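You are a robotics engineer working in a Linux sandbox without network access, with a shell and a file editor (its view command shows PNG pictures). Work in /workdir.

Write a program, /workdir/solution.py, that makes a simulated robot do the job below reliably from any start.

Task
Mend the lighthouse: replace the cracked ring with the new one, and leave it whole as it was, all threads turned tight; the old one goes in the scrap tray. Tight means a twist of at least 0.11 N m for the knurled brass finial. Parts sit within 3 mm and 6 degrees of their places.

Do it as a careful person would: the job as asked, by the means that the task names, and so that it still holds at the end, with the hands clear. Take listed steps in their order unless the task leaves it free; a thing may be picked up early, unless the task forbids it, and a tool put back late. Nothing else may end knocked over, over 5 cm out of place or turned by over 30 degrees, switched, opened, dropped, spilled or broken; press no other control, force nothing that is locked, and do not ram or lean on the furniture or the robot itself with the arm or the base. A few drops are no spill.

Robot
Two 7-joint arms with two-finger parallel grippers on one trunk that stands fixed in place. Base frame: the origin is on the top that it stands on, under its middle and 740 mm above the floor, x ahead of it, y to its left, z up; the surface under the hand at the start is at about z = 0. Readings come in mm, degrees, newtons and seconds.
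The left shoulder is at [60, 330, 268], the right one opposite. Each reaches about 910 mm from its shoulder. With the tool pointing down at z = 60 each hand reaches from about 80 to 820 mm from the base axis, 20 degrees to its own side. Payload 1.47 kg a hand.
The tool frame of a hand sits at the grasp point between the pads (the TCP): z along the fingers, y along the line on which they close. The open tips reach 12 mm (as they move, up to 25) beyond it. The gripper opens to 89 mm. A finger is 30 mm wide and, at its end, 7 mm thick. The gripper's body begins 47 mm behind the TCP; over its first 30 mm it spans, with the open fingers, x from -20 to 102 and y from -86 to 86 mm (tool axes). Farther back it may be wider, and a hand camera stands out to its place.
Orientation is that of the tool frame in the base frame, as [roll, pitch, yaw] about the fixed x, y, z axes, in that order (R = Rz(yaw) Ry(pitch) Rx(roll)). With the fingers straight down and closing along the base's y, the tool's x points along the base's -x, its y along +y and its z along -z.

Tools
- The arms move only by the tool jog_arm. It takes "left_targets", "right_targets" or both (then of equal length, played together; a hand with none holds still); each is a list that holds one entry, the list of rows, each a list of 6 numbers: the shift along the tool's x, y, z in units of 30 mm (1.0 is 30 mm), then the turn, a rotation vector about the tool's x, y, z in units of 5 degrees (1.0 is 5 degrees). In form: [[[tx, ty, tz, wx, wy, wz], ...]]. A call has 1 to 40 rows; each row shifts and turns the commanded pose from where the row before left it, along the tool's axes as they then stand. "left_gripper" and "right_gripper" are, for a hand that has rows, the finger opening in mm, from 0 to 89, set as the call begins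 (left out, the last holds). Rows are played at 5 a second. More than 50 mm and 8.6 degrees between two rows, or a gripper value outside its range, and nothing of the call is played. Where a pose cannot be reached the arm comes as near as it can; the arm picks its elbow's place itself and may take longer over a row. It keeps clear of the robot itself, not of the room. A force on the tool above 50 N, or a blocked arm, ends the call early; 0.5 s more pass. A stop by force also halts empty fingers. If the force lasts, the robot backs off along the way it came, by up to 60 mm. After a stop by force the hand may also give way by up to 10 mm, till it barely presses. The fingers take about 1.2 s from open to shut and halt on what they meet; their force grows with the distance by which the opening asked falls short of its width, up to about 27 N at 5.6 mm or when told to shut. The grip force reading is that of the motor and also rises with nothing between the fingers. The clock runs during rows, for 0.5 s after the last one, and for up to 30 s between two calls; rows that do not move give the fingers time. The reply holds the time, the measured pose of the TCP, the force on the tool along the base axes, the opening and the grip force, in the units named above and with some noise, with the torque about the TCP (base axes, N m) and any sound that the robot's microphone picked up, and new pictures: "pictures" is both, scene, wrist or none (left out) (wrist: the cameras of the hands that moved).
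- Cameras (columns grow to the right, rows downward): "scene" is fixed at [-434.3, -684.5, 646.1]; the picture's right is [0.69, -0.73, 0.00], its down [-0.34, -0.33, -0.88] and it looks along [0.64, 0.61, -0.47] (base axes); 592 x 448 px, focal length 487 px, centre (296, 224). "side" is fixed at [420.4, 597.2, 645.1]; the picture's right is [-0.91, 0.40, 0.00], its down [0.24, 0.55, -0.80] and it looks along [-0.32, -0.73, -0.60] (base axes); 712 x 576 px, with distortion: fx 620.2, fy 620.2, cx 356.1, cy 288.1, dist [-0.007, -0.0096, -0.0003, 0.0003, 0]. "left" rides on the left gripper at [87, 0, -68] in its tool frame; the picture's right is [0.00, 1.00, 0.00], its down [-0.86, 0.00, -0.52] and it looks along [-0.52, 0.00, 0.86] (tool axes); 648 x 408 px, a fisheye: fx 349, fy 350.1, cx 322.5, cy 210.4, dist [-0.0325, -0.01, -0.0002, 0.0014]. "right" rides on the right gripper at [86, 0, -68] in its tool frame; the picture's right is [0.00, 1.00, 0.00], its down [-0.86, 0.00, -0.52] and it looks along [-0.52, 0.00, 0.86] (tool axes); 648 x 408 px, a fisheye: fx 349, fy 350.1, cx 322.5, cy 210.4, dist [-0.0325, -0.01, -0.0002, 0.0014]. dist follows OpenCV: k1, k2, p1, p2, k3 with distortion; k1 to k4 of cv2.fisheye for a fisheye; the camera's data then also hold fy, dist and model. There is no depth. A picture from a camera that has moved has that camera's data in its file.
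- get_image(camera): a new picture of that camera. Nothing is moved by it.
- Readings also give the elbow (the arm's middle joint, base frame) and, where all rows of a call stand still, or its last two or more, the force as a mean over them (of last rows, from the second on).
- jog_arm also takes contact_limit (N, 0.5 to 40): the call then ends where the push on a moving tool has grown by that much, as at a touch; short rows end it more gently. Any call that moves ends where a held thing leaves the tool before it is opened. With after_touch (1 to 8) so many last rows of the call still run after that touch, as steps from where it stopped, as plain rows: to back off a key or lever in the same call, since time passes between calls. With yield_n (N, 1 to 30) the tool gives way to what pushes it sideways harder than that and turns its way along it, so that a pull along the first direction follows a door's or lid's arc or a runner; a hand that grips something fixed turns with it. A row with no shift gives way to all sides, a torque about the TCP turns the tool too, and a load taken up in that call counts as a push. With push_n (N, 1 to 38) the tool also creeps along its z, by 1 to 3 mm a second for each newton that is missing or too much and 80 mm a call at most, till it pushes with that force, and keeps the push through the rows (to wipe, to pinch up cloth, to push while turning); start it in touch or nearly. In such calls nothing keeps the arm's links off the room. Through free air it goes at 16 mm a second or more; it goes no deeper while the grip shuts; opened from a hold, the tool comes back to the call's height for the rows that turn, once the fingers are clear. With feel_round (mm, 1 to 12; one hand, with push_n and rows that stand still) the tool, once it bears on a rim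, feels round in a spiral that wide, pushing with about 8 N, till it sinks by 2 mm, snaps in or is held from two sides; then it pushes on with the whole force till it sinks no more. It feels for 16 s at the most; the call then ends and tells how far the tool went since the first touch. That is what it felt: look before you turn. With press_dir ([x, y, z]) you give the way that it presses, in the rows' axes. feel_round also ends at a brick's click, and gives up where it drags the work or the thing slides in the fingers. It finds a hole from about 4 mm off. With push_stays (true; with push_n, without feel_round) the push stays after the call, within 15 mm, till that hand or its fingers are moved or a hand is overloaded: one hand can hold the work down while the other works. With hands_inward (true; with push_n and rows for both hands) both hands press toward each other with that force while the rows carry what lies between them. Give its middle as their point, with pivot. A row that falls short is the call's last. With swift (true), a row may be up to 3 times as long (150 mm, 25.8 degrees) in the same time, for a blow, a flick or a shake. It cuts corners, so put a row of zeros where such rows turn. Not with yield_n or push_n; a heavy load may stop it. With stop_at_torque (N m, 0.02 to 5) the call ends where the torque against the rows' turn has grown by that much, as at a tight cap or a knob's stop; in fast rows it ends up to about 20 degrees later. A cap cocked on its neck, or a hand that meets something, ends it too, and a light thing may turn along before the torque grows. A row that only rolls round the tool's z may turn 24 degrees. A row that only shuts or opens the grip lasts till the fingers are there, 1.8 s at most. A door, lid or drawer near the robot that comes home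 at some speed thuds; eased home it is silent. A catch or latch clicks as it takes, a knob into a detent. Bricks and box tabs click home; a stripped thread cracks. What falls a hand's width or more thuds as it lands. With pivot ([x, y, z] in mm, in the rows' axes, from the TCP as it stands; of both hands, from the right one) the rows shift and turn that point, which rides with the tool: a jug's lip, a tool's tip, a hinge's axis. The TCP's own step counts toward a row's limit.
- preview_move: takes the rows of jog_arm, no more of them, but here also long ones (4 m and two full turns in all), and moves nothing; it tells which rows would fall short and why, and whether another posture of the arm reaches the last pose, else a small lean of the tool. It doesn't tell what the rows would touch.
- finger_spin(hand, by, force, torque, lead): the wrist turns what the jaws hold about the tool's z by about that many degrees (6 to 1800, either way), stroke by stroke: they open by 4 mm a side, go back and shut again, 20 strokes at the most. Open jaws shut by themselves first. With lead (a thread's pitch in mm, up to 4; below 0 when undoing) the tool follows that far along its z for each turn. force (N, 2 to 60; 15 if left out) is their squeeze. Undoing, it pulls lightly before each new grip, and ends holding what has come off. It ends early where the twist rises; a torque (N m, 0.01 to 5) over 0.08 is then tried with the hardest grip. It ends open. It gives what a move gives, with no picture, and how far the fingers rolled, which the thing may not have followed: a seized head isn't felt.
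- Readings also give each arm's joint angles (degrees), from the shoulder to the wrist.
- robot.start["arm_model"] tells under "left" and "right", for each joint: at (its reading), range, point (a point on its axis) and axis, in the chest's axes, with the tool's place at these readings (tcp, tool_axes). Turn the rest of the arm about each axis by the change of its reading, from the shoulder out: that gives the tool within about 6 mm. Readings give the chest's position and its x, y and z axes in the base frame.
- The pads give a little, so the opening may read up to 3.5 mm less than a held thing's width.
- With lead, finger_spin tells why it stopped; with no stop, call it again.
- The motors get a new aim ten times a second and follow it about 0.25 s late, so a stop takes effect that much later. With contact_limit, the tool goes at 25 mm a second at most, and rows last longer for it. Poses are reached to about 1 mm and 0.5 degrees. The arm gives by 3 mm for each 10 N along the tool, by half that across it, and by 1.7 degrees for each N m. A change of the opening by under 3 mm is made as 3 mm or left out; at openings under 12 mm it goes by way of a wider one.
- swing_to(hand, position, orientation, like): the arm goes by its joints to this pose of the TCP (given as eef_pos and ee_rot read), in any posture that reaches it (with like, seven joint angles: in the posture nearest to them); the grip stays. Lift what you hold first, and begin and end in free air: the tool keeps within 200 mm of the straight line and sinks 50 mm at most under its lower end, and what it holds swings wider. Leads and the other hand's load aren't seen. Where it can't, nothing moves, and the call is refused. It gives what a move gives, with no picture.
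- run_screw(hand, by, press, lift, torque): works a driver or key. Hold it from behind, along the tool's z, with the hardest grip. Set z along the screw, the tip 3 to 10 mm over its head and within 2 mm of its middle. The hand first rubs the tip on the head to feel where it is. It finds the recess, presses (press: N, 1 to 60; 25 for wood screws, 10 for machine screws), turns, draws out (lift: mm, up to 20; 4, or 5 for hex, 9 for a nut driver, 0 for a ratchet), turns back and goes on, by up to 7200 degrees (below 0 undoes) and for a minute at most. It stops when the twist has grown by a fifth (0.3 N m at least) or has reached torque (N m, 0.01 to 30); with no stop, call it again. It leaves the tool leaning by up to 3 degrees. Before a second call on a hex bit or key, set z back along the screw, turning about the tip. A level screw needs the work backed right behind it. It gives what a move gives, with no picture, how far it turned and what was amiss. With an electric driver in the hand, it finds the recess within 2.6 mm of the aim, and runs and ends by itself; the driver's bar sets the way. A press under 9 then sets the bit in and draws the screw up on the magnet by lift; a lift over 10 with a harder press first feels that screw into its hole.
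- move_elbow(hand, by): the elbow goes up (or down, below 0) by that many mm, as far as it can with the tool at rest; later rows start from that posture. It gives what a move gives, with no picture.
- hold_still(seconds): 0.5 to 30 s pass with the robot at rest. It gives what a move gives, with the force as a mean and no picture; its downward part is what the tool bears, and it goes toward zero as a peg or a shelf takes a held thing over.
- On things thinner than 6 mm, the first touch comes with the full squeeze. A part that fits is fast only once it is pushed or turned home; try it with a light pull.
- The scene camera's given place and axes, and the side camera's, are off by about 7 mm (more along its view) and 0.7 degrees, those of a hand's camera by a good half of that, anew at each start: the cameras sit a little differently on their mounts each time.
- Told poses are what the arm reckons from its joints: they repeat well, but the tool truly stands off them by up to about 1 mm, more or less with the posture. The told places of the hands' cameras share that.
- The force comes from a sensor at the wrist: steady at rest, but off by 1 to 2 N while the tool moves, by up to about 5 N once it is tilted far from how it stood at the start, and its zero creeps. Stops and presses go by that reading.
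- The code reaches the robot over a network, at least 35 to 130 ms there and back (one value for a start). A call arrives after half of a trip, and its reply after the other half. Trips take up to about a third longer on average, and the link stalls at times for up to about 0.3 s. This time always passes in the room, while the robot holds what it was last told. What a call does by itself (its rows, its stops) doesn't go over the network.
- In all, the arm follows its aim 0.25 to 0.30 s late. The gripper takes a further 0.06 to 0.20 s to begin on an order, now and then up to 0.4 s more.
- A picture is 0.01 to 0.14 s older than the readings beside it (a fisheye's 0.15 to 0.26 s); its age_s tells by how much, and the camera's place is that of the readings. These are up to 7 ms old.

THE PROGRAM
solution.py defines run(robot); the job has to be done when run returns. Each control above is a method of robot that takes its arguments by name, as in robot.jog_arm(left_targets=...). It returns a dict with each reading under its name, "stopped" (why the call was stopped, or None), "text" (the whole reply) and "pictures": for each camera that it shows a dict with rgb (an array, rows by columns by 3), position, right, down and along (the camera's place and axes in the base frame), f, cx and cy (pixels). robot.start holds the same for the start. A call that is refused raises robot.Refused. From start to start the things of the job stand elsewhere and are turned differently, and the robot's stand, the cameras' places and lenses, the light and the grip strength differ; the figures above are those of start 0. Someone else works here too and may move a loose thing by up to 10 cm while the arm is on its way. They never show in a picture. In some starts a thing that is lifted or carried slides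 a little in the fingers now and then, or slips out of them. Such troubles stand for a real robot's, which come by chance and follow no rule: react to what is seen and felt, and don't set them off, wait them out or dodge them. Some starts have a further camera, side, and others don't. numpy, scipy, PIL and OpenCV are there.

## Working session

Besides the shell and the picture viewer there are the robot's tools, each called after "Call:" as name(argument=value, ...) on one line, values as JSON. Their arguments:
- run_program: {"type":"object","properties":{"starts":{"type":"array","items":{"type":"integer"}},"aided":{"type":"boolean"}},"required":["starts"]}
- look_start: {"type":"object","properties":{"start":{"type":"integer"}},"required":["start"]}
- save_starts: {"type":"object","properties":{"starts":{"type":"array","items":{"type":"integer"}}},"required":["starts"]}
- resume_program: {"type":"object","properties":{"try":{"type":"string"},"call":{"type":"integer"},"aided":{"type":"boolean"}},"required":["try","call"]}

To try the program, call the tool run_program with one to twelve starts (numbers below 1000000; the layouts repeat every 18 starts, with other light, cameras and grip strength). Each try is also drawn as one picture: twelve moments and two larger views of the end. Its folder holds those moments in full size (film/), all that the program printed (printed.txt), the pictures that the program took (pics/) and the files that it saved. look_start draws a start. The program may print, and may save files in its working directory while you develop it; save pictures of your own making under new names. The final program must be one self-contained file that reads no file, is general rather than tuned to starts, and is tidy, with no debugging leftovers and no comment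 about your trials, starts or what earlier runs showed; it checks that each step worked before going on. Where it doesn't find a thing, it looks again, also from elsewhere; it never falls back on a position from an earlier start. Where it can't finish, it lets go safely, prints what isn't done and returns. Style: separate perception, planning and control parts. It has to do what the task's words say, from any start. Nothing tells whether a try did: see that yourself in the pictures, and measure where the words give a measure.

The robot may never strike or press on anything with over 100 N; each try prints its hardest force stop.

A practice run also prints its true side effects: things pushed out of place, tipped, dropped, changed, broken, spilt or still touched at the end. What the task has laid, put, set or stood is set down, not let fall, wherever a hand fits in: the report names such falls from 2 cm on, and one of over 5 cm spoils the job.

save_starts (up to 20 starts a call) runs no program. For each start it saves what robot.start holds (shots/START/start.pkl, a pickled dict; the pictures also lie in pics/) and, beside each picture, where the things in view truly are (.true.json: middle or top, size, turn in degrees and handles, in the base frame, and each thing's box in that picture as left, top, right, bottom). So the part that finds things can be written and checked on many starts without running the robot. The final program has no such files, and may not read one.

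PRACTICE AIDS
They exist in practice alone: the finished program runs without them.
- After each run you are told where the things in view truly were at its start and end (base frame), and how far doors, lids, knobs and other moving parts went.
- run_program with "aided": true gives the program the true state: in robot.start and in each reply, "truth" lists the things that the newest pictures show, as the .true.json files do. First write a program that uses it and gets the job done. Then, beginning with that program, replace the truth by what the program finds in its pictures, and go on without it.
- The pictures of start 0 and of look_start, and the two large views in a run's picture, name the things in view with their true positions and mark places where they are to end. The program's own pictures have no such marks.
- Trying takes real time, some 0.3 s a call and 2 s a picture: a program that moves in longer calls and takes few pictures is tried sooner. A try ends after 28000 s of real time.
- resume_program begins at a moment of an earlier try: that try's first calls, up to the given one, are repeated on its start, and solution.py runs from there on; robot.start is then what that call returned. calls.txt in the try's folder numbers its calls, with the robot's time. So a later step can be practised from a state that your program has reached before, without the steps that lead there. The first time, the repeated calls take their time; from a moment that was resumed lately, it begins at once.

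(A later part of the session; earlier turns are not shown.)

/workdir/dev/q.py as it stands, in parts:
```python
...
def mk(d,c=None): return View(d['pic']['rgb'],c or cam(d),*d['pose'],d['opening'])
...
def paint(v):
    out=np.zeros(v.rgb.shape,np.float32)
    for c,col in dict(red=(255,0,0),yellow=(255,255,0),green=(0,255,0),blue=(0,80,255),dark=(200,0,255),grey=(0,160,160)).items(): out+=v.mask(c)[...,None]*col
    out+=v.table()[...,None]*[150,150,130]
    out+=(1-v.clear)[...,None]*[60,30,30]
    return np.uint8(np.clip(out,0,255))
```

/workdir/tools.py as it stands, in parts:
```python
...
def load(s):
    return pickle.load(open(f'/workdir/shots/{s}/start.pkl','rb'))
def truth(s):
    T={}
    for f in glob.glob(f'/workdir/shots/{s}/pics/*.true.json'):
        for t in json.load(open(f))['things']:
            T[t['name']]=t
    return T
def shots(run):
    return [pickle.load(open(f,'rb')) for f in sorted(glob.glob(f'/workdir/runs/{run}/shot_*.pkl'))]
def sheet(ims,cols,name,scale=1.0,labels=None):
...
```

```bash
cd /workdir && cat src/a_head.py src/b_models.py src/d_hand.py
```

```text
"""Mend the lighthouse: swap the cracked ring for the new one and screw the finial tight.

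The file has four parts: the models of the things, perception, planning and control.
Lengths are in mm and angles in degrees, in the base frame unless a name says otherwise.
"""
from dataclasses import dataclass, field, replace

import cv2
import numpy as np
from scipy.optimize import least_squares
from scipy.spatial.transform import Rotation

UP = np.array([0.0, 0.0, 1.0])


class Trouble(Exception):
    """A step did not work out."""


def wrap(angle, period=360.0):
    return (angle + period / 2) % period - period / 2


def heading(angle):
    """Level unit vector (or vectors) at this azimuth."""
    a = np.radians(angle)
    return np.stack([np.cos(a), np.sin(a), np.zeros_like(a)], -1)


def azimuth(v):
    return np.degrees(np.arctan2(v[..., 1], v[..., 0]))


def unit(v):
    return v / np.maximum(np.linalg.norm(v, axis=-1, keepdims=True), 1e-9)


def at(xy, z):
    return np.array([xy[0], xy[1], z], float)


def gap(a, b):
    """Level distance between two places."""
    return float(np.hypot(a[0] - b[0], a[1] - b[1]))


def circle(radius, z=0.0, n=48):
    return radius * heading(np.arange(n) * 360.0 / n) + z * UP


def frame_along(axis):
    """A rotation whose z is this axis."""
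    side = unit(np.cross([0.0, 1.0, 0.0] if abs(axis[1]) < 0.9 else [1.0, 0.0, 0.0], axis))
    return np.column_stack([side, np.cross(axis, side), axis])


# ======================================================================================
# Models of the things
# ======================================================================================

@dataclass(frozen=True)
class Shape:
    """A round thing as the camera sees it; profiles are (radius, height) pairs."""
    colour: str
    profile: tuple            # outline of the coloured body
    marks: tuple = ()         # circles that show on its top
    framed: bool = False      # pale trim lies round the colour, so its edges are told by hue

    @property
    def radius(self):
        return max(r for r, _ in self.profile)

    @property
    def height(self):
        return max(z for _, z in self.profile)


@dataclass(frozen=True)
class Kind:
    """A part of the lighthouse and the way in which it is held."""
    shape: Shape
    seat: float               # height of its underside in the finished lighthouse
    width: float              # finger opening when it is held
    grip: tuple               # middle of its underside in the tool frame: x, z
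    tilt: float = 0.0         # lean of the hand while the part is upright
    period: float = 360.0     # turn after which it looks the same


SEA = Shape('blue', ((69.9, 9.8),))
RING = Kind(Shape('red', ((27.5, 0), (23.5, 30)), ((23.5, 30), (3.5, 30))),
            seat=52, width=52.5, grip=(-6.8, 29.2), tilt=-27, period=90)
GALLERY = Kind(Shape('dark', ((26, 0), (28.8, 2.3), (28.6, 20)), ((3.5, 7.4),)),
               seat=82, width=57.5, grip=(0, 24.4))
LANTERN = Kind(Shape('yellow', ((17.3, 4.8), (16.8, 28)), ((16.8, 28), (3.5, 28)), framed=True),
               seat=89, width=34.9, grip=(0, 39.4))
ROOF = Kind(Shape('green', ((23.9, 0), (23.9, 9), (6, 20)), ((23.9, 9), (3.5, 20))),
            seat=117, width=47.7, grip=(0, 24.7))
FINIAL = Kind(Shape('yellow', ((11.2, 4.1), (11.2, 14.1), (0.3, 22)), ((11.2, 14.1),)),
              seat=137, width=22.9, grip=(0, 27.5))

ROCK_RADIUS, ROCK_HEIGHT = 75.0, 24.0
ROD_TOP = 146.0
THREAD_PITCH = 1.0
TIGHT = 0.11                  # N m
TRAY_SIZE, TRAY_HEIGHT, TRAY_FLOOR = np.array([130.0, 110.0]), 25.0, 4.0


def hand_frame(az, tilt):
    """Tool axes with the fingers down and the camera toward az; tilt leans the wrist that way."""
    return (Rotation.from_euler('xz', [180, az], degrees=True) * Rotation.from_euler('y', -tilt, degrees=True)).as_matrix()


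def tip_reach(opening):
    """How far the finger tips stand out beyond the TCP."""
    return 12.7 + 55 * (np.sqrt(1 - ((opening / 2 - 8.9) / 55) ** 2) - 0.7643)


def finger_pieces(opening):
    """Corners of the fingers and their links in the tool frame, as convex pieces."""
    tip = tip_reach(opening)
    pad = ((15, 0, tip), (15, 8, tip), (15, 0, tip - 42), (15, 11, tip - 42))
    shank = ((9, 8, tip - 8), (11, 20, tip - 38), (11, 0, -47), (11, 22, -47))
    link = ((13, 0, tip - 42), (13, 24, tip - 42), (13, 0, -47), (13, 44, -47))
    return [np.array([[sx * x, side * (opening / 2 + out), z] for x, out, z in piece for sx in (-1, 1)])
            for piece in (pad, shank, link) for side in (-1, 1)]
```

```bash
cd /workdir && cat src/c_see.py
```

```text
# ======================================================================================
# Perception
# ======================================================================================

class Camera:
    """A hand's camera: its lens, and its place on the tool as corrected by calibration."""

    def __init__(self, picture, origin, frame):
        self.focal = np.array([picture['f'], picture.get('fy', picture['f'])])
        self.centre = np.array([picture['cx'], picture['cy']])
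        self.dist = np.array(picture.get('dist', np.zeros(4)))
        self.told_place = (np.array(picture['position']) - origin) @ frame
        self.told_axes = np.array([picture[k] for k in ('right', 'down', 'along')]) @ frame
        self.correct(np.zeros(8))
        self.calibrated = False
        self.tint = None      # of the table, in this camera's pictures

    def correct(self, error):
        """Shift along and turn about the camera's axes, then the whole tool's lean off its readings."""
        self.place = self.told_place + error[:3] @ self.told_axes
        self.axes = Rotation.from_rotvec(error[3:6], degrees=True).as_matrix() @ self.told_axes
        self.lean = Rotation.from_rotvec([*error[6:8], 0], degrees=True).as_matrix()

    def project(self, points):
        """Pixels of points that are given in the tool frame."""
        q = (points - self.place) @ self.axes.T
        off = np.maximum(np.linalg.norm(q[..., :2], axis=-1, keepdims=True), 1e-9)
        angle = np.minimum(np.arctan2(off, q[..., 2:]), 1.45)
        bent = angle * np.polyval(np.r_[self.dist[3::-1], 1], angle ** 2)
        return self.centre + self.focal * q[..., :2] * bent / off


def ramp(x, low, high):
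    return np.clip((x - low) / (high - low), 0, 1)


def sample(image, uv):
    """Values of an image at pixel places of any shape; zero outside it."""
    flat = np.nan_to_num(uv, nan=-9).astype(np.float32).reshape(-1, uv.shape[-2], 2)
    values = cv2.remap(image, flat, None, cv2.INTER_LINEAR)
    return values.reshape(uv.shape[:-1] + image.shape[2:])


class View:
    """A picture taken from a known pose of the tool. Colours are relative to the table's."""

    def __init__(self, rgb, camera, origin, frame, opening):
        self.rgb, self.camera, self.origin, self.told_frame = rgb, camera, origin, frame
        self.clear = self._past_fingers(opening)
        self.white = self._table_colour()
        self._masks = {}

    @property
    def frame(self):
        return self.camera.lean @ self.told_frame

    @property
    def position(self):
        return self.origin + self.frame @ self.camera.place

    def project(self, points):
        return self.camera.project((points - self.origin) @ self.frame)

    def _past_fingers(self, opening):
        """One where the picture shows the room, zero on the fingers and the lens's rim."""
        rows, columns = np.indices(self.rgb.shape[:2])
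        cx, cy = self.camera.centre
        clear = np.float32(np.hypot(columns - cx, rows - cy) < 0.98 * self.camera.focal[0])
        for piece in finger_pieces(opening):
            cv2.fillConvexPoly(clear, cv2.convexHull(np.int32(self.camera.project(piece))), 0)
        return clear

    def _table_colour(self):
        """The commonest colour in the table's plane in front of the robot."""
        x, y = np.meshgrid(np.arange(-40, 620, 8.0), np.arange(-620, 620, 8.0))
        uv = self.project(np.stack([x, y, 0 * x], -1))
        seen = sample(self.clear, uv) > 0.99
        if seen.sum() < 50:
            return np.float32(np.median(self.rgb.reshape(-1, 3), 0))
        colours = np.log(np.maximum(sample(self.rgb, uv)[seen], 1.0))
        level = colours.mean(1)
        tint = colours - level[:, None]
        weight = np.exp(-((x[seen] - 210) / 170) ** 2 - (y[seen] / 260) ** 2) * (level > np.log(80))
        if self.camera.tint is not None:
            weight *= np.exp(-((tint - self.camera.tint) ** 2).sum(1) / 0.05 ** 2)
        traits = np.column_stack([level / 0.15, tint / 0.025])
        seeds = traits[np.argsort(-weight)[:len(traits) // 2][::max(1, len(traits) // 60)]]
        for _ in range(3):
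            votes = weight * np.exp(-0.5 * ((seeds[:, None] - traits) ** 2).sum(-1)) + 1e-30
            seeds = votes @ traits / votes.sum(1, keepdims=True)
        best = votes[np.argmax(votes.sum(1))]
        if self.camera.tint is None:
            self.camera.tint = best @ tint / best.sum()
        return np.float32(np.exp(best @ colours / best.sum()))

    def colours(self, blur=0.6):
        return cv2.GaussianBlur(self.rgb / self.white, (0, 0), blur)

    def edges_of(self, shape):
        """The image in which this shape's edges are sharpest."""
        colours = self.colours()
        return colours - colours.mean(2, keepdims=True) if shape.framed else colours

    def mask(self, colour):
        """How much each pixel looks like this colour, from 0 to 1."""
        if colour not in self._masks:
            r, g, b = cv2.split(np.log(self.colours(0.8) + 0.04))
            warm, cool, level = r - g, b - g, (r + g + b) / 3
            rule = {
                'red': lambda: ramp(warm, 0.17, 0.37) * ramp(cool / np.maximum(warm, 0.1), -0.9, -0.5),
                'yellow': lambda: ramp(-cool, 0.17, 0.37) * ramp(warm + cool, 0.15, -0.05)
                * ramp(warm, -0.2, -0.1),
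                'green': lambda: ramp(-warm, 0.12, 0.26) * ramp(cool, 0.22, 0.1),
                'blue': lambda: ramp(cool - warm, 0.28, 0.5) * ramp(cool, 0.08, 0.18),
                'dark': lambda: ramp(level, -0.5, -0.9) * ramp(np.hypot(warm, cool - 0.1), 0.36, 0.26),
                'grey': lambda: ramp(level, -0.12, -0.3) * ramp(cool - warm, 0.08, 0.18)
                * ramp(cool - warm, 0.6, 0.45) * ramp(cool, 0.02, 0.07),
            }[colour]
            self._masks[colour] = (rule() * self.clear).astype(np.float32)
        return self._masks[colour]

    def table(self):
        """One on the bare table: smooth patches that have its colour."""
        if 'table' not in self._masks:
            log = np.log(self.colours(1.5) + 0.04)
            level = log.mean(2)
            tint = np.linalg.norm(log - level[..., None], axis=2)
            steep = np.hypot(cv2.Sobel(log, -1, 1, 0), cv2.Sobel(log, -1, 0, 1)).max(2) / 8
            plain = (steep < 0.014) & (tint < 0.08) & (abs(level) < 0.45) & (self.clear > 0)
            plain = cv2.morphologyEx(np.uint8(plain), cv2.MORPH_OPEN, np.ones((5, 5), np.uint8))
            count, patch = cv2.connectedComponents(plain, connectivity=4)
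            size = np.bincount(patch.ravel(), minlength=count)
            typical = np.bincount(patch.ravel(), ((tint < 0.03) & (abs(level) < 0.2)).ravel(), count)
            good = (size > 2500) & (typical > 0.3 * size)
            good[0] = False
            self._masks['table'] = cv2.dilate(np.float32(good[patch]), np.ones((3, 3), np.uint8))
        return self._masks['table']


@dataclass
class Trace:
    """Points of a thing's outline in its own frame, and where a picture shows them."""
    view: View
    points: np.ndarray
    normals: np.ndarray       # outward, in the picture
    found: np.ndarray = None

    def offsets(self, origin, frame):
        uv = self.view.project(origin + self.points @ frame.T)
        return np.sum((uv - self.found) * self.normals, 1)


def closed_curve(view, points, origin, frame):
    uv = view.project(origin + points @ frame.T)
    normals = unit(np.roll(uv, -1, 0) - np.roll(uv, 1, 0))[:, ::-1] * [1, -1]
    return points, normals * np.sign(np.sum((uv - uv.mean(0)) * normals))


def silhouette(view, body, origin, frame, count=72):
    """Evenly spaced points on the silhouette of a convex body, given by its corner points."""
    rays = origin + body @ frame.T - view.position
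    rays = rays @ frame_along(unit(rays.mean(0)))
    flat = rays[:, :2] / rays[:, 2:]
    hull = cv2.convexHull(np.float32(flat * 1000), returnPoints=False).ravel()
    hull = np.r_[hull, hull[0]]
    along = np.r_[0, np.cumsum(np.linalg.norm(np.diff(flat[hull], axis=0), axis=1))]
    steps = np.linspace(0, along[-1], count, endpoint=False)
    points = np.column_stack([np.interp(steps, along, body[hull, k]) for k in range(3)])
    return closed_curve(view, points, origin, frame)


def outline(view, shape, origin, frame, marks=False):
    """The silhouette of a round thing, and with marks the circles on its top, where in view."""
    curves = [silhouette(view, np.vstack([circle(r, z, 90) for r, z in shape.profile]), origin, frame)]
    if marks and unit(view.position - origin - shape.height * frame[:, 2]) @ frame[:, 2] > 0.5:
        curves += [closed_curve(view, circle(r, z, 24 if r < 5 else 36), origin, frame)
                   for r, z in shape.marks]
    points, normals = (np.vstack(part) for part in zip(*curves))
    uv = view.project(origin + points @ frame.T)
    seen = sample(view.clear, uv[:, None] + normals[:, None] * [[-3], [3]]).min(1) > 0.99
    return Trace(view, points[seen], normals[seen])


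def snap(trace, image, origin, frame, reach):
    """Find the strongest edge across each point: a fall in a mask, any step in colours."""
    if not len(trace.points):
        return replace(trace, found=np.zeros((0, 2)))
    uv = trace.view.project(origin + trace.points @ frame.T)
    steps = np.arange(-reach - 1.25, reach + 1.26, 0.25)
    line = sample(image, uv[:, None] + trace.normals[:, None] * steps[:, None])
    fall = line[:, :-8] - line[:, 8:]
    fall, least = (fall, 0.15) if image.ndim == 2 else (np.linalg.norm(fall, axis=2), 0.04)
    peak, rows = np.argmax(fall, 1), np.arange(len(uv))
    good = (peak > 0) & (peak < fall.shape[1] - 1) & (fall[rows, peak] > least)
    near = np.clip(fall - 0.8 * fall[rows, peak][:, None], 0, None) * (
        abs(np.arange(fall.shape[1]) - peak[:, None]) <= 5) + 1e-9
    shift = near @ steps[4:-4] / near.sum(1)
    return Trace(trace.view, trace.points[good], trace.normals[good],
                 (uv + trace.normals * shift[:, None])[good])


def contrast(trace, colour, origins, frame, depth):
    """For each origin: how well the colour lies inside the outline and not outside it."""
    if len(trace.points) < 12:
        return np.zeros(len(origins))
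    mask = cv2.GaussianBlur(trace.view.mask(colour), (0, 0), depth / 2.5)
    uv = trace.view.project(origins[:, None] + trace.points @ frame.T)
    step = sample(mask, uv - depth * trace.normals) - sample(mask, uv + depth * trace.normals)
    return np.clip(step, -0.2, 1).sum(1) / max(len(trace.points), 40)


def refine(views, shape, pose_of, guess, slack, marks=True):
    """Fit the numbers from which pose_of makes (origin, frame) to the outline in the views.

    slack tells how far each number may well lie from the guess.
    """
    x = np.array(guess, float)
    for reach, fine in ((5, False), (2.5, True), (1.5, True)):
        pose = pose_of(x)
        traces = [snap(outline(v, shape, *pose, marks=fine and marks),
                       v.edges_of(shape) if fine else v.mask(shape.colour), *pose, reach) for v in views]

        def misfit(y):
            pose = pose_of(y)
            return np.concatenate([t.offsets(*pose) for t in traces] + [(y - guess) / slack])

        x = least_squares(misfit, x, loss='cauchy', f_scale=0.7 if fine else 1.5, max_nfev=25).x
    return x


def agreement(view, shape, origin, frame):
    """How well a thing at this pose explains the picture, from 0 to 1."""
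    trace = outline(view, shape, origin, frame)
    return float(contrast(trace, shape.colour, origin[None], frame, 3.0)[0])


def square(reach, step):
    line = np.arange(-reach, reach + step / 2, step)
    x, y = np.meshgrid(line, line)
    return np.column_stack([x.ravel(), y.ravel(), 0 * x.ravel()])


def fit_upright(view, shape, near, reach=16.0, marks=True):
    """Place of an upright thing that stands at a known height, and the agreement there."""
    level = np.eye(3)
    origins = near + square(reach, 2.0)
    best = origins[np.argmax(contrast(outline(view, shape, near, level), shape.colour, origins, level, 4.0))]
    xy = refine([view], shape, lambda x: (at(x, near[2]), level), best[:2], np.full(2, 10.0), marks)
    return at(xy, near[2]), agreement(view, shape, at(xy, near[2]), level)


def calibrate(views, near, stack):
    """Correct a camera's mount from its views of the lighthouse; returns the rod's foot.

    stack lists the parts on the rod that help, being nearer to the camera than the rock.
    """
    camera, level = views[0].camera, np.eye(3)
    traces = []
    for view in views:
        start = fit_upright(view, SEA, near, reach=30)[0]
        place = refine([view], SEA, lambda x: (x, level), start, np.array([10, 10, 20.0]))
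        if agreement(view, SEA, place, level) > 0.3:
            traces.append((snap(outline(view, SEA, place, level), view.colours(), place, level, 1.5), 0))
    if len(traces) < 3:
        raise Trouble('the rock shows in too few pictures to calibrate the camera')
    expected = np.r_[np.zeros(8), near[:2]]
    slack = np.array([8, 8, 20, 0.8, 0.8, 0.8, 0.3, 0.3, 50, 50])
    x = expected
    for _ in range(3):
        def misfit(y):
            camera.correct(y[:8])
            return np.concatenate([t.offsets(at(y[8:], z), level) for t, z in traces] + [(y - expected) / slack])

        x = least_squares(misfit, x, loss='soft_l1', f_scale=0.3).x
        scatter = np.median(abs(misfit(x)))
        traces = [(snap(outline(view, shape, at(x[8:], z), level), view.edges_of(shape), at(x[8:], z), level, 2), z)
                  for view in views for shape, z in [(SEA, 0)] + [(k.shape, k.seat) for k in stack]]
    if scatter > 0.6:
        camera.correct(np.zeros(8))
        raise Trouble('the pictures of the rock disagree')
    camera.calibrated = True
    return at(x[8:], 0)


@dataclass(frozen=True)
class Hold:
    """How a part lies in the fingers."""
    offset: np.ndarray        # middle of its underside, in the tool frame
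    tilt: float               # lean of the hand at which the part is upright

    @staticmethod
    def usual(kind):
        return Hold(np.array([kind.grip[0], 0, kind.grip[1]]), kind.tilt)


def fit_held(view, shape, last):
    """The hold that a picture of the held part shows, and the agreement there."""
    def pose_of(x):
        return view.origin + view.frame @ x[:3], view.frame @ hand_frame(0, x[3]).T

    shifts = square(11, 1.0)[:, [0, 2, 1]]
    best = []
    for lean in (0, -8, 8, -16, 16):
        guess = np.r_[last.offset, last.tilt + lean]
        origin, frame = pose_of(guess)
        score = contrast(outline(view, shape, origin, frame), shape.colour,
                         origin + shifts @ view.frame.T, frame, 4.0)
        score -= 0.004 * (np.linalg.norm(shifts, axis=1) + abs(lean))
        best.append((score.max(), guess + np.r_[shifts[np.argmax(score)], 0]))
    x = refine([view], shape, pose_of, max(best, key=lambda b: b[0])[1], np.array([3, 1, 3, 4.0]))
    return Hold(x[:3], x[3]), agreement(view, shape, *pose_of(x))
```

```bash
cd /workdir && cat tools.py dev/q.py dev/q2.py dev/q3.py dev/q5.py dev/base.py dev/e11.py dev/e10.py
```

```text
import pickle, json, glob, numpy as np, cv2
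def load(s):
    return pickle.load(open(f'/workdir/shots/{s}/start.pkl','rb'))
def truth(s):
    T={}
    for f in glob.glob(f'/workdir/shots/{s}/pics/*.true.json'):
        for t in json.load(open(f))['things']:
            T[t['name']]=t
    return T
def shots(run):
    return [pickle.load(open(f,'rb')) for f in sorted(glob.glob(f'/workdir/runs/{run}/shot_*.pkl'))]
def sheet(ims,cols,name,scale=1.0,labels=None):
    ims=[np.ascontiguousarray(i[:,:,::-1]) for i in ims]
    H=max(i.shape[0] for i in ims);W=max(i.shape[1] for i in ims)
    out=[]
    for k,i in enumerate(ims):
        i=cv2.copyMakeBorder(i,0,H-i.shape[0],0,W-i.shape[1],0)
        i=cv2.resize(i,None,fx=scale,fy=scale,interpolation=cv2.INTER_CUBIC if scale>1 else cv2.INTER_AREA)
        if labels: cv2.putText(i,str(labels[k]),(4,16),0,0.55,(0,255,0),1)
        out.append(i)
    while len(out)%cols: out.append(np.zeros_like(out[0]))
    cv2.imwrite('/workdir/v/'+name+'.png',np.vstack([np.hstack(out[i:i+cols]) for i in range(0,len(out),cols)]))
def proj(pic,P):
    P=np.asarray(P,float); d=P-pic['position']
    x=d@pic['right'];y=d@pic['down'];z=d@pic['along']
    fy=pic.get('fy',pic['f'])
    if pic.get('model')=='fisheye':
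        r=np.hypot(x,y);th=np.arctan2(r,z);k=pic['dist'];t2=th*th
        s=th*(1+t2*(k[0]+t2*(k[1]+t2*(k[2]+t2*k[3]))))/np.maximum(r,1e-9)
        return np.stack([pic['cx']+pic['f']*x*s,pic['cy']+fy*y*s],-1)
    a=x/z;b=y/z
    if 'dist' in pic:
        k=pic['dist'];r2=a*a+b*b;g=1+r2*(k[0]+r2*(k[1]+r2*k[4]))
        a,b=a*g+2*k[2]*a*b+k[3]*(r2+2*a*a),b*g+k[2]*(r2+2*b*b)+2*k[3]*a*b
    return np.stack([pic['cx']+pic['f']*a,pic['cy']+fy*b],-1)
def sample(pic,P):
    uv=proj(pic,P).astype(np.float32)
    return cv2.remap(pic['rgb'],uv[...,0],uv[...,1],cv2.INTER_CUBIC)
import sys,time; sys.path.insert(0,'/workdir')
import glob
for f in sorted(glob.glob('/workdir/src/[a-d]_*.py')): exec(open(f).read())
from tools import shots, truth, sheet, load
np.set_printoptions(suppress=True,precision=2,linewidth=200)
def cam(d): return Camera(d['pic'],*d['pose'])
def mk(d,c=None): return View(d['pic']['rgb'],c or cam(d),*d['pose'],d['opening'])
def tru(d): return {t['name']:t for t in d['truth']}
NAMES={'new ring':RING,'cracked ring':RING,'railed gallery':GALLERY,'lighthouse lantern':LANTERN,'lighthouse roof':ROOF,'knurled brass finial':FINIAL}
def draw(v,shape,o,f,img=None,k=3):
    if img is None: img=cv2.resize(v.rgb,None,fx=k,fy=k,interpolation=cv2.INTER_CUBIC)
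    t=outline(v,shape,o,f,True)
    for p in v.project(o+t.points@f.T): cv2.circle(img,tuple(np.int32(np.round((p+.5)*k-.5))),1,(255,0,255),-1)
    return img
def crop(v,img,P,w=110,k=3):
    x,y=np.int32(v.project(P)); img=cv2.copyMakeBorder(img,w*k,w*k,w*k,w*k,0)
    return img[y*k:(y+2*w)*k,x*k:(x+2*w)*k]
def paint(v):
    out=np.zeros(v.rgb.shape,np.float32)
    for c,col in dict(red=(255,0,0),yellow=(255,255,0),green=(0,255,0),blue=(0,80,255),dark=(200,0,255),grey=(0,160,160)).items(): out+=v.mask(c)[...,None]*col
    out+=v.table()[...,None]*[150,150,130]
    out+=(1-v.clear)[...,None]*[60,30,30]
    return np.uint8(np.clip(out,0,255))
from q import *
for s in (3,4,5):
    S=shots(f'013_start{s}'); L=at(truth(s)['cracked ring']['centre'],0)
    for idx,stack in (([0,1,2,3],[]),(list(range(11)),[]),([0,1,2,3,5,6,7],[ROOF,FINIAL]),([0,1,2,3],[ROOF,FINIAL])):
        c=cam(S[0]); V=[mk(S[i],c) for i in idx]; t=time.time()
        r=calibrate(V,L+[8,-9,0],stack); t=time.time()-t
        print(s,len(idx),len(stack),r-L,c.place,Rotation.from_matrix(c.axes@c.told_axes.T).as_rotvec(degrees=True),Rotation.from_matrix(c.lean).as_rotvec(degrees=True))
    # shapes on the lighthouse with this calibration
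    V=[mk(d,c) for d in S]
    if s==3: pickle_c=c
    for kind in (ROOF,FINIAL,GALLERY):
        out=[]
        for i in (1,2,3,5,7):
            p,a=fit_upright(V[i],kind.shape,at(r,kind.seat),4); out.append(np.r_[(((p-r)*[1,1,0])@V[i].frame)[:2],a])
        print('   ',kind.shape.colour,*out)
    N=at(truth(s)['new ring']['centre'],0)
    print('    ring',*[np.r_[(lambda pa:((pa[0]-N)[:2],pa[1]))(fit_upright(V[i],RING.shape,N+[5,5,0]))] for i in (11,12)])
import pickle; pickle.dump((pickle_c.place,pickle_c.axes,pickle_c.lean),open('cam3.pkl','wb'))
from q import *
import pickle
S=[d for r in('005_start3','006_start3','007_start3') for d in shots(r)]
c=cam(shots('013_start3')[0]); c.place,c.axes,c.lean=pickle.load(open('cam3.pkl','rb'))
ims=[]
for d in S:
    if not any(k in d['tag'] for k in('held','_up','_in','old_tray')): continue
    v=mk(d,c); T=tru(d)
    n=min([n for n in NAMES if n in T],key=lambda n:abs(NAMES[n].width-d['opening'])+0.02*np.linalg.norm(np.array(T[n]['centre'])-d['pose'][0])); k=NAMES[n]
    true=(np.array(T[n]['centre'])-[0,0,k.shape.height/2]-d['pose'][0])@d['pose'][1]
    t=time.time(); h,a=fit_held(v,k.shape,Hold.usual(k))
    print(d['tag'].ljust(14),h.offset,round(h.tilt,1),round(a,2),'err',h.offset-true,round(time.time()-t,2))
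    o,f=v.origin+v.frame@h.offset,v.frame@hand_frame(0,h.tilt).T
    if 'held' in d['tag']: ims.append(crop(v,draw(v,k.shape,o,f,k=2),o+f[:,2]*k.shape.height/2,105,2))
sheet(ims[:9],5,'a',0.9)
from q import *
import pickle
c=cam(shots('013_start3')[0]); c.place,c.axes,c.lean=pickle.load(open('cam3.pkl','rb'))
ims=[]
for r,idx,name in (('013_start3',[1,2,3,7,9],'cracked ring'),('005_start3',[20,21,22],'cracked ring'),('013_start3',[11,12,2],'new ring'),('006_start3',[13],'new ring'),('007_start3',[1],'new ring')):
    S=shots(r)
    for i in idx:
        v=mk(S[i],c); T=tru(S[i])[name]; o=np.array(T['centre'])-[0,0,15]
        o=fit_upright(v,RING.shape,o,4)[0] if o[2]<1 else o
        ph,z=np.meshgrid(np.arange(0,360,.25)+T['yaw'],np.arange(30,0,-.5))
        U=heading(ph); P=o+U*(27.5-z*4/30)[...,None]+z[...,None]*UP
        face=np.sum(unit(U+.133*UP)*unit(v.position-P),-1)
        im=sample(v.rgb,v.project(P))*(face>0.1)[...,None]; im[:4,::360]=(0,255,0); im[:4,1::360]=(0,255,0)
        ims.append(np.uint8(im))
sheet(ims,1,'a',1)
import numpy as np, cv2, pickle, time
from scipy.spatial.transform import Rotation as Rot
def rpy(a): return Rot.from_euler('xyz',a,degrees=True).as_matrix()
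def to_rpy(R): return Rot.from_matrix(R).as_euler('xyz',degrees=True).tolist()
def hand_R(az,tilt=0.):
    """camera side (tool +x) toward azimuth az; tilt>0 leans the wrist toward az"""
    R=rpy([180,0,az])
    return R@Rot.from_euler('y',-tilt,degrees=True).as_matrix()
class X:
    def __init__(s,robot):
        s.r=robot; s.last=robot.start; s.n=0; s.cmd={h:s.pose(h) for h in('left','right')}
    def pose(s,h): return np.array(s.last[h+'_eef_pos']),rpy(s.last[h+'_ee_rot'])
    def rows(s,h,p,R,step=30,ang=7):
        p0,R0=s.pose(h); p=np.array(p,float)
        w=Rot.from_matrix(R0.T@R).as_rotvec()
        n=int(max(1,np.ceil(np.linalg.norm(p-p0)/step),np.ceil(np.degrees(np.linalg.norm(w))/ang)))
        rows=[];Rc=R0
        for i in range(n):
            rows.append((Rc.T@(p-p0)/n/30).tolist()+(np.degrees(w)/n/5).tolist())
            Rc=Rc@Rot.from_rotvec(w/n).as_matrix()
        return rows
    def jog(s,h,rows,grip=None,**k):
        if grip is not None: k[h+'_gripper']=grip
        s.last=s.r.jog_arm(**{h+'_targets':[rows]},**k)
        p,R=s.cmd[h]
        for r in rows:
            p=p+R@np.array(r[:3])*30; R=R@Rot.from_rotvec(np.array(r[3:])*5,degrees=True).as_matrix()
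        if s.last['stopped'] or 'push_n' in k: p=s.pose(h)[0]
        if s.last['stopped'] and 'stop_at_torque' in k: R=s.pose(h)[1]
        s.cmd[h]=(p,R)
        return s.last
    def move(s,h,p,R,step=30,ang=7,grip=None,**k):
        rows=s.rows(h,p,R,step,ang)
        for i in range(0,len(rows),40): s.jog(h,rows[i:i+40],grip,**k)
        q,Q=s.pose(h)
        print('move',h,np.round(p,1),'err',np.round(q-p,1),round(np.degrees(Rot.from_matrix(Q.T@R).magnitude()),1),'F',s.last[h+'_contact_force'],'T',s.last[h+'_ft_torque'],'op',s.last[h+'_opening'],s.last[h+'_finger_force'],'J7',s.last[h+'_joint angles'][6],(s.last['stopped'] or '')[:60])
        return s.last
    def grip(s,h,w):
        s.jog(h,[[0]*6]*3,w); print('grip',w,s.last[h+'_opening'],s.last[h+'_finger_force'],s.last[h+'_contact_force'],s.last[h+'_ft_torque'],s.last[h+'_eef_pos'])
    def shot(s,h,tag=''):
        r=s.r.get_image(camera=h)
        d=dict(pic=r['pictures'][h],pose=s.pose(h) if h in('left','right') else None,truth=r.get('truth'),tag=tag,opening=s.last.get(h+'_opening'))
        pickle.dump(d,open(f'shot_{s.n:03d}_{h}_{tag}.pkl','wb')); s.n+=1
        return r
def tr(x,*names):
    T={t['name']:t for t in x.r.get_image(camera='scene')['truth']}
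    print('   truth',*[(k,t.get('centre'),t.get('yaw'),t.get('tilt')) for k in names for n,t in T.items() if k in n])
    return T
def u(a): return np.array([np.cos(np.radians(a)),np.sin(np.radians(a)),0])
def brief(r):
    print('\n'.join('   | '+l for l in r['text'].split('\n') if not l.startswith(('left','right','chest','t:'))))
    print('   t',r['t'],r['stopped'],[ (h,r[h+'_eef_pos'],r[h+'_ee_rot'],r[h+'_contact_force'],r[h+'_ft_torque'],r[h+'_opening'],r[h+'_finger_force']) for h in ('right',)])
def ext(w): return 12+55*(np.sqrt(1-((35.465-(88.8-w)/2)/55)**2)-0.7643)
SH={'left':np.array([60,330.]),'right':np.array([60,-330.])}
def wrap(a): return (a+180)%360-180
def azof(R): return np.degrees(np.arctan2(R[0,1],-R[1,1]))
def armaz(h,p): return np.degrees(np.arctan2(p[1]-SH[h][1],p[0]-SH[h][0]))
def tiltof(R):
    return np.degrees(np.arctan2(-R[:,2]@u(azof(R)),-R[2,2]))
def go(x,h,p,az,tilt=0.,grip=None):
    p0,R0=x.pose(h); p=np.array(p,float)
    j7=x.last[h+'_joint angles'][6]*(1 if h=='left' else -1)
    rel0=j7+wrap(azof(R0)-armaz(h,p0)-j7); a0=armaz(h,p0)+rel0
    a1=armaz(h,p)+wrap(az-armaz(h,p)); t0=tiltof(R0)
    n=int(max(1,np.ceil(np.linalg.norm(p-p0)/35),np.ceil(np.hypot(a1-a0,tilt-t0)/8)))
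    rows=[];pc,Rc=p0,R0
    for i in range(1,n+1):
        s=i/n; pn=p0+(p-p0)*s; Rn=hand_R(a0+(a1-a0)*s,t0+(tilt-t0)*s)
        rows.append((Rc.T@(pn-pc)/30).tolist()+(Rot.from_matrix(Rc.T@Rn).as_rotvec(degrees=True)/5).tolist()); pc,Rc=pn,Rn
    for i in range(0,len(rows),40): x.jog(h,rows[i:i+40],grip)
    q,Q=x.pose(h)
    if np.linalg.norm(q-p)>3: print(h,np.round(p),round(az),tilt,'err',np.round(q-p,1),round(np.degrees(Rot.from_matrix(Q.T@Rc).magnitude()),1),'J',x.last[h+'_joint angles'],'E',x.last[h+'_elbow'],x.last['stopped'],[l for l in x.last['text'].split('\n') if not l.startswith(('left','right','chest','t:'))])

def run(robot):
    x=X(robot); Z=np.array([0,0,1.])
    T={t['name']:t for t in robot.start['truth']}
    L=np.array(T['cracked ring']['centre'])*[1,1,0]; N=np.array(T['new ring']['centre'])*[1,1,0]
    order=['left','right'] if x.pose('left')[0][1]+x.pose('right')[0][1]>0 else ['right','left']
    for h in order: go(x,h,[400,SH[h][1]*1.1,400],0)
    def shot(tag,p,az,tilt=0):
        go(x,h,p,az,tilt)
        ps=[]
        for i in range(4):
            x.last=robot.hold_still(seconds=0.5); ps.append(x.last[h+'_eef_pos']+x.last[h+'_ee_rot'])
        if tag=='cal0': print(np.array(ps))
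        x.shot(h,tag)
    h='right'; a=armaz(h,L)
    shot('cal0',L+300*Z,a)
    for d in (-90,0,90): shot('cal',L+195*Z,a+d)
    shot('cal',L+260*Z,a+90)
    shot('cal',L+220*Z,a,-27)
    shot('cal',L+220*Z+60*u(a+90),a)
    shot('cal',L+163*Z,a)
    shot('side',L+200*Z+20*u(a),a,20)
    shot('side',L+165*Z+15*u(a),a,25)
    shot('side',L+200*Z+20*u(a),a,20)
    shot('ring',N+200*Z,a)
    shot('ring',N+100*Z,a)
    go(x,h,N+250*Z,a)
SH={'left':np.array([60,330.]),'right':np.array([60,-330.])}
def wrap(a): return (a+180)%360-180
def azof(R): return np.degrees(np.arctan2(R[0,1],-R[1,1]))
def armaz(h,p): return np.degrees(np.arctan2(p[1]-SH[h][1],p[0]-SH[h][0]))
def tiltof(R):
    return np.degrees(np.arctan2(-R[:,2]@u(azof(R)),-R[2,2]))
def go(x,h,p,az,tilt=0.,grip=None):
    p0,R0=x.pose(h); p=np.array(p,float)
    j7=x.last[h+'_joint angles'][6]*(1 if h=='left' else -1)
    rel0=j7+wrap(azof(R0)-armaz(h,p0)-j7); a0=armaz(h,p0)+rel0
    a1=armaz(h,p)+wrap(az-armaz(h,p)); t0=tiltof(R0)
    n=int(max(1,np.ceil(np.linalg.norm(p-p0)/35),np.ceil(np.hypot(a1-a0,tilt-t0)/8)))
    rows=[];pc,Rc=p0,R0
    for i in range(1,n+1):
        s=i/n; pn=p0+(p-p0)*s; Rn=hand_R(a0+(a1-a0)*s,t0+(tilt-t0)*s)
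        rows.append((Rc.T@(pn-pc)/30).tolist()+(Rot.from_matrix(Rc.T@Rn).as_rotvec(degrees=True)/5).tolist()); pc,Rc=pn,Rn
    for i in range(0,len(rows),40): x.jog(h,rows[i:i+40],grip)
    q,Q=x.pose(h)
    print(h,np.round(p),round(az),tilt,'err',np.round(q-p,1),round(np.degrees(Rot.from_matrix(Q.T@Rc).magnitude()),1),'J',x.last[h+'_joint angles'],'E',x.last[h+'_elbow'],x.last['stopped'],[l for l in x.last['text'].split('\n') if not l.startswith(('left','right','chest','t:'))])
SH={'left':np.array([60,330.]),'right':np.array([60,-330.])}
def wrap(a): return (a+180)%360-180
def azof(R): return np.degrees(np.arctan2(R[0,1],-R[1,1]))
def armaz(h,p): return np.degrees(np.arctan2(p[1]-SH[h][1],p[0]-SH[h][0]))
def chain(x,h,wps):
    pc,Rc=x.pose(h); rel=wrap(azof(Rc)-armaz(h,pc)); a0=armaz(h,pc)+rel; t0=0; rows=[]
    for p,az,tilt in wps:
        p=np.array(p,float); a1=armaz(h,p)+wrap(az-armaz(h,p)); p0=pc
        n=int(max(1,np.ceil(abs(a1-a0)/60)))
        for i in range(1,n+1):
            s=i/n; pn=p0+(p-p0)*s; Rn=hand_R(a0+(a1-a0)*s,t0+(tilt-t0)*s)
            rows.append((Rc.T@(pn-pc)/30).tolist()+(Rot.from_matrix(Rc.T@Rn).as_rotvec(degrees=True)/5).tolist()); pc,Rc=pn,Rn
        a0,t0=a1,tilt
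    return rows
def run(robot):
    x=X(robot); Z=np.array([0,0,1.])
    T={t['name']:t for t in robot.start['truth']}
    L=np.array(T['cracked ring']['centre'])*[1,1,0]; N=np.array(T['new ring']['centre'])*[1,1,0]; TR=np.array(T['mayak scrap']['top'])*[1,1,0]
    order=['left','right'] if x.pose('left')[0][1]+x.pose('right')[0][1]>0 else ['right','left']
    for h in order: go(x,h,[400,SH[h][1]*1.1,400],0)
    log=open('prev.txt','w')
    for h in SH:
      for name,P,z,tilt in (('finial',L,163,0),('gallery',L,104,0),('old',L,78,-27),('new',N,28,-27),('tray',TR,32,-27)):
        out=''
        for rel in range(-165,180,15):
            az=armaz(h,P)+rel
            t=time.time()
            r=robot.preview_move(**{h+'_targets':[chain(x,h,[(P+280*Z,az,tilt),(P+z*Z,az,tilt)])]})
            ok='every row is in reach' in r['text']
            out+='+' if ok else '.'
            print(h,name,rel,round(az),r.get('t'),round(time.time()-t,2),r['text'].replace('\n',' | '),file=log)
        print(h,name,round(armaz(h,P)),round(np.linalg.norm(P[:2]-SH[h])),out)
    print(x.last['t'],robot.hold_still(seconds=0.5)['t'],list(r))
```

View /workdir/start0/pics/000_scene.png

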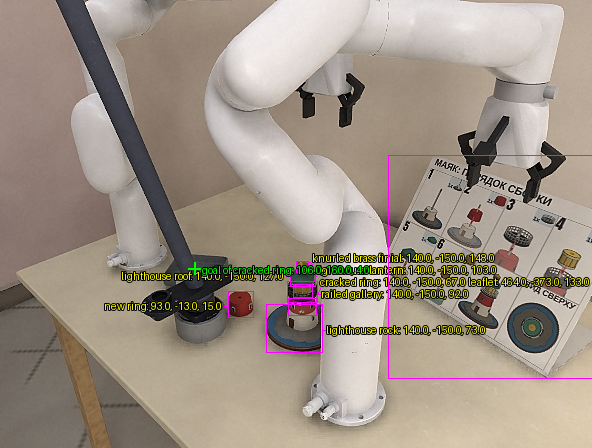

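```bash
cd /workdir && python3 -c "
from tools import *
import numpy as np
for s in range(18):
    t=truth(s)
    print(s, {k:(np.round(v.get('top',v.get('middle')),0).tolist()[:2], v.get('turn')) for k,v in t.items() if k in ('new ring','lighthouse rock','scrap tray','leaflet','mayak scrap')} if isinstance(t,dict) else t)
" 2>&1 | cut -c1-400 | head -30; ls runs runs/010_start0 runs/013_start3
```

```text
AttributeError: 'NoneType' object has no attribute 'rint'

The above exception was the direct cause of the following exception:

Traceback (most recent call last):
  File "<string>", line 6, in <module>
    print(s, {k:(np.round(v.get('top',v.get('middle')),0).tolist()[:2], v.get('turn')) for k,v in t.items() if k in ('new ring','lighthouse rock','scrap tray','leaflet','mayak scrap')} if isinstance(t,dict) else t)
                 ~~~~~~~~^^^^^^^^^^^^^^^^^^^^^^^^^^^^^^^^
TypeError: loop of ufunc does not support argument 0 of type NoneType which has no callable rint method
runs:
002_start3
003_start3
004_start3
005_start3
006_start3
007_start3
008_start3
009_start3
010_start0
010_start1
010_start2
010_start3
010_start4
010_start5
011_start0
011_start7
012_start0
012_start6
013_start3
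013_start4
013_start5

runs/010_start0:
calls.txt
film
film.png
pics
printed.txt
shot_000_scene_survey.pkl
shot_001_right_survey.pkl
shot_002_left_survey.pkl
shot_003_side_survey.pkl
shot_004_left_cal.pkl
shot_005_left_cal.pkl
shot_006_left_cal.pkl
shot_007_left_cal.pkl
shot_008_left_cal.pkl
shot_009_left_ring.pkl
shot_010_left_tray.pkl
solution.py

runs/013_start3:
calls.txt
film
film.png
pics
printed.txt
shot_000_right_cal0.pkl
shot_001_right_cal.pkl
shot_002_right_cal.pkl
shot_003_right_cal.pkl
shot_004_right_cal.pkl
shot_005_right_cal.pkl
shot_006_right_cal.pkl
shot_007_right_cal.pkl
shot_008_right_side.pkl
shot_009_right_side.pkl
shot_010_right_side.pkl
shot_011_right_ring.pkl
shot_012_right_ring.pkl
solution.py
```

```bash
cd /workdir && python3 -c "
from tools import *
import numpy as np
t=truth(0)
for k,v in t.items(): print(v)
for s in range(18):
    t=truth(s)
    print(s, *[f\"{k[:9]}:{np.int32(v.get('centre',v.get('top')))[:2].tolist()}/{v.get('yaw')}\" for k,v in t.items() if k in ('new ring','cracked ring','mayak scrap','scrap tray','leaflet')], 'side' in load(s)['pictures'])
" 2>&1 | cut -c1-400 | head -40
python3 -c "
import sys; sys.path.insert(0,'dev')
from q import *
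ims=[]
for s in range(6):
    S=shots(f'010_start{s}')
    for d in S:
        if 'survey' in d['tag'] and d['pose'] is not None: ims.append(d['pic']['rgb'])
sheet(ims,4,'a',0.75)
"
```

```text
{'name': 'new ring', 'centre': [93.0, -13.0, 15.0], 'size': [55.0, 55.0, 30.0], 'yaw': -164.0, 'tilt': 0, 'foot_top_z': [0.0, 30.0], 'box': [332, -100, 383, -57]}
{'name': 'railed gallery', 'centre': [140.0, -150.0, 92.0], 'size': [58.0, 58.0, 20.0], 'yaw': -90.0, 'tilt': 0, 'foot_top_z': [82.0, 102.0], 'box': [192, -84, 259, -23]}
{'name': 'lighthouse lantern', 'centre': [140.0, -150.0, 103.0], 'size': [35.0, 35.0, 28.0], 'yaw': -90.0, 'tilt': 0, 'foot_top_z': [89.0, 117.0], 'box': [222, -59, 243, -38]}
{'name': 'lighthouse roof', 'centre': [140.0, -150.0, 127.0], 'size': [48.0, 48.0, 20.0], 'yaw': -90.0, 'tilt': 0, 'foot_top_z': [117.0, 137.0], 'box': [182, -87, 248, -31]}
{'name': 'knurled brass finial', 'centre': [140.0, -150.0, 148.0], 'size': [23.0, 23.0, 22.0], 'yaw': -90.0, 'tilt': 0, 'foot_top_z': [137.0, 159.0], 'box': [188, -80, 226, -49]}
{'name': 'cracked ring', 'centre': [140.0, -150.0, 67.0], 'size': [55.0, 55.0, 30.0], 'yaw': -90.0, 'tilt': 0, 'foot_top_z': [52.0, 82.0], 'box': [220, -64, 260, -24]}
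{'name': 'mayak scrap', 'top': [106.0, 160.0, 4.0], 'size': [124.0, 104.0], 'yaw': -55.0}
{'name': 'leaflet', 'centre': [464.0, -373.0, 133.0], 'size': [420.0, 193.0, 265.0], 'yaw': -101.0, 'tilt': 0, 'foot_top_z': [0.0, 265.0], 'box': [-30, 99, 260, 389]}
{'name': 'lighthouse rock', 'centre': [140.0, -150.0, 73.0], 'size': [148.0, 148.0, 146.0], 'yaw': -90.0, 'tilt': 0, 'foot_top_z': [0.0, 146.0], 'box': [173, -96, 306, 22]}
0 new ring:[93, -13]/-164.0 cracked r:[140, -150]/-90.0 mayak scr:[106, 160]/-55.0 leaflet:[464, -373]/-101.0 True
1 new ring:[136, -13]/-21.0 cracked r:[190, -100]/-90.0 mayak scr:[98, 125]/166.0 leaflet:[508, -251]/-99.0 True
2 new ring:[103, 112]/68.0 cracked r:[219, 134]/45.0 mayak scr:[107, -166]/65.0 leaflet:[378, 495]/50.0 True
3 new ring:[198, 76]/-116.0 cracked r:[240, -50]/-90.0 mayak scr:[194, 274]/-105.0 leaflet:[468, -180]/-99.0 scrap tra:[194, 274]/-105.0 True
4 new ring:[293, 54]/-179.0 cracked r:[240, -50]/-90.0 mayak scr:[154, 159]/-113.0 leaflet:[508, -346]/-77.0 scrap tra:[154, 159]/-113.0 True
5 new ring:[246, 26]/131.0 cracked r:[190, -100]/-90.0 mayak scr:[206, 245]/-118.0 leaflet:[467, -394]/-90.0 True
6 new ring:[270, 378]/126.0 cracked r:[240, 250]/-90.0 mayak scr:[210, 540]/-85.0 leaflet:[467, -3]/-78.0 scrap tra:[210, 540]/-85.0 True
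7 new ring:[232, 6]/-165.0 cracked r:[140, -50]/-90.0 mayak scr:[101, 191]/-96.0 leaflet:[461, -195]/-94.0 True
8 new ring:[184, 237]/-43.0 cracked r:[240, 150]/-90.0 mayak scr:[175, 476]/-85.0 leaflet:[534, -88]/-98.0 scrap tra:[175, 476]/-85.0 True
9 new ring:[124, 21]/125.0 cracked r:[190, -100]/-90.0 mayak scr:[250, 236]/-119.0 leaflet:[456, -409]/-104.0 scrap tra:[250, 236]/-119.0 True
10 new ring:[244, 142]/5.0 cracked r:[290, 276]/45.0 mayak scr:[70, 156]/27.0 leaflet:[381, 675]/60.0 True
11 new ring:[267, 54]/136.0 cracked r:[240, -50]/-90.0 mayak scr:[134, 123]/-108.0 leaflet:[471, -277]/-99.0 True
12 new ring:[142, 13]/-152.0 cracked r:[190, -100]/-90.0 mayak scr:[288, 227]/-96.0 leaflet:[513, -259]/-79.0 scrap tra:[288, 227]/-96.0 True
13 new ring:[106, 68]/-168.0 cracked r:[190, -50]/-90.0 mayak scr:[266, 168]/-59.0 leaflet:[491, -230]/-108.0 scrap tra:[266, 168]/-59.0 True
14 new ring:[126, 61]/-158.0 cracked r:[190, -100]/-90.0 mayak scr:[317, 170]/-53.0 leaflet:[490, -311]/-108.0 scrap tra:[317, 170]/-53.0 True
15 new ring:[140, 67]/-4.0 cracked r:[190, -100]/-90.0 mayak scr:[309, 123]/-57.0 leaflet:[524, -293]/-94.0 scrap tra:[309, 123]/-57.0 True
16 new ring:[285, 103]/-78.0 cracked r:[240, -50]/-90.0 mayak scr:[142, 134]/-81.0 leaflet:[528, -284]/-95.0 scrap tra:[142, 134]/-81.0 True
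17 new ring:[244, 77]/-56.0 cracked r:[240, -50]/-90.0 mayak scr:[220, 241]/-97.0 leaflet:[462, -241]/-100.0 scrap tra:[220, 241]/-97.0 True
```

View /workdir/v/a.png

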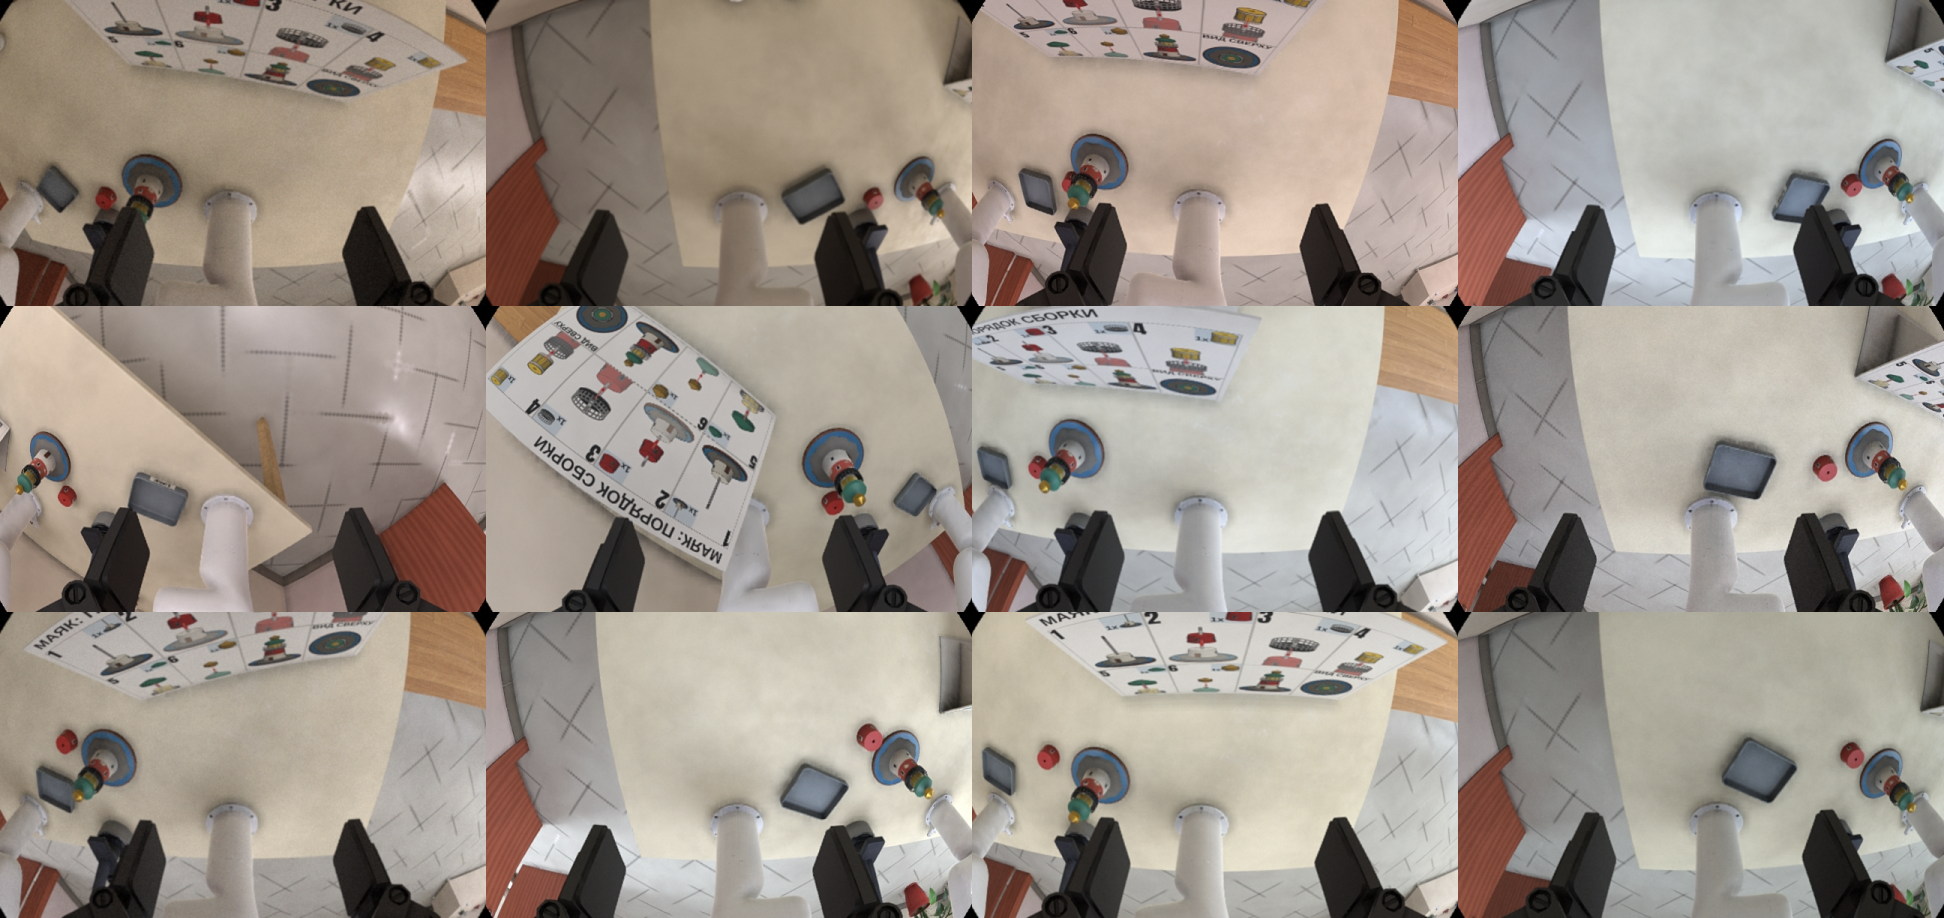

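```bash
cd /workdir/dev && python3 -c "
from q import *
ims=[]
for s in range(6):
    S=shots(f'010_start{s}')
    for d in S:
        if 'tray' in d['tag']:
            v=mk(d); ims+= [v.rgb,paint(v)]
sheet(ims,4,'a',0.75)
"
```

```text
(no output)
```

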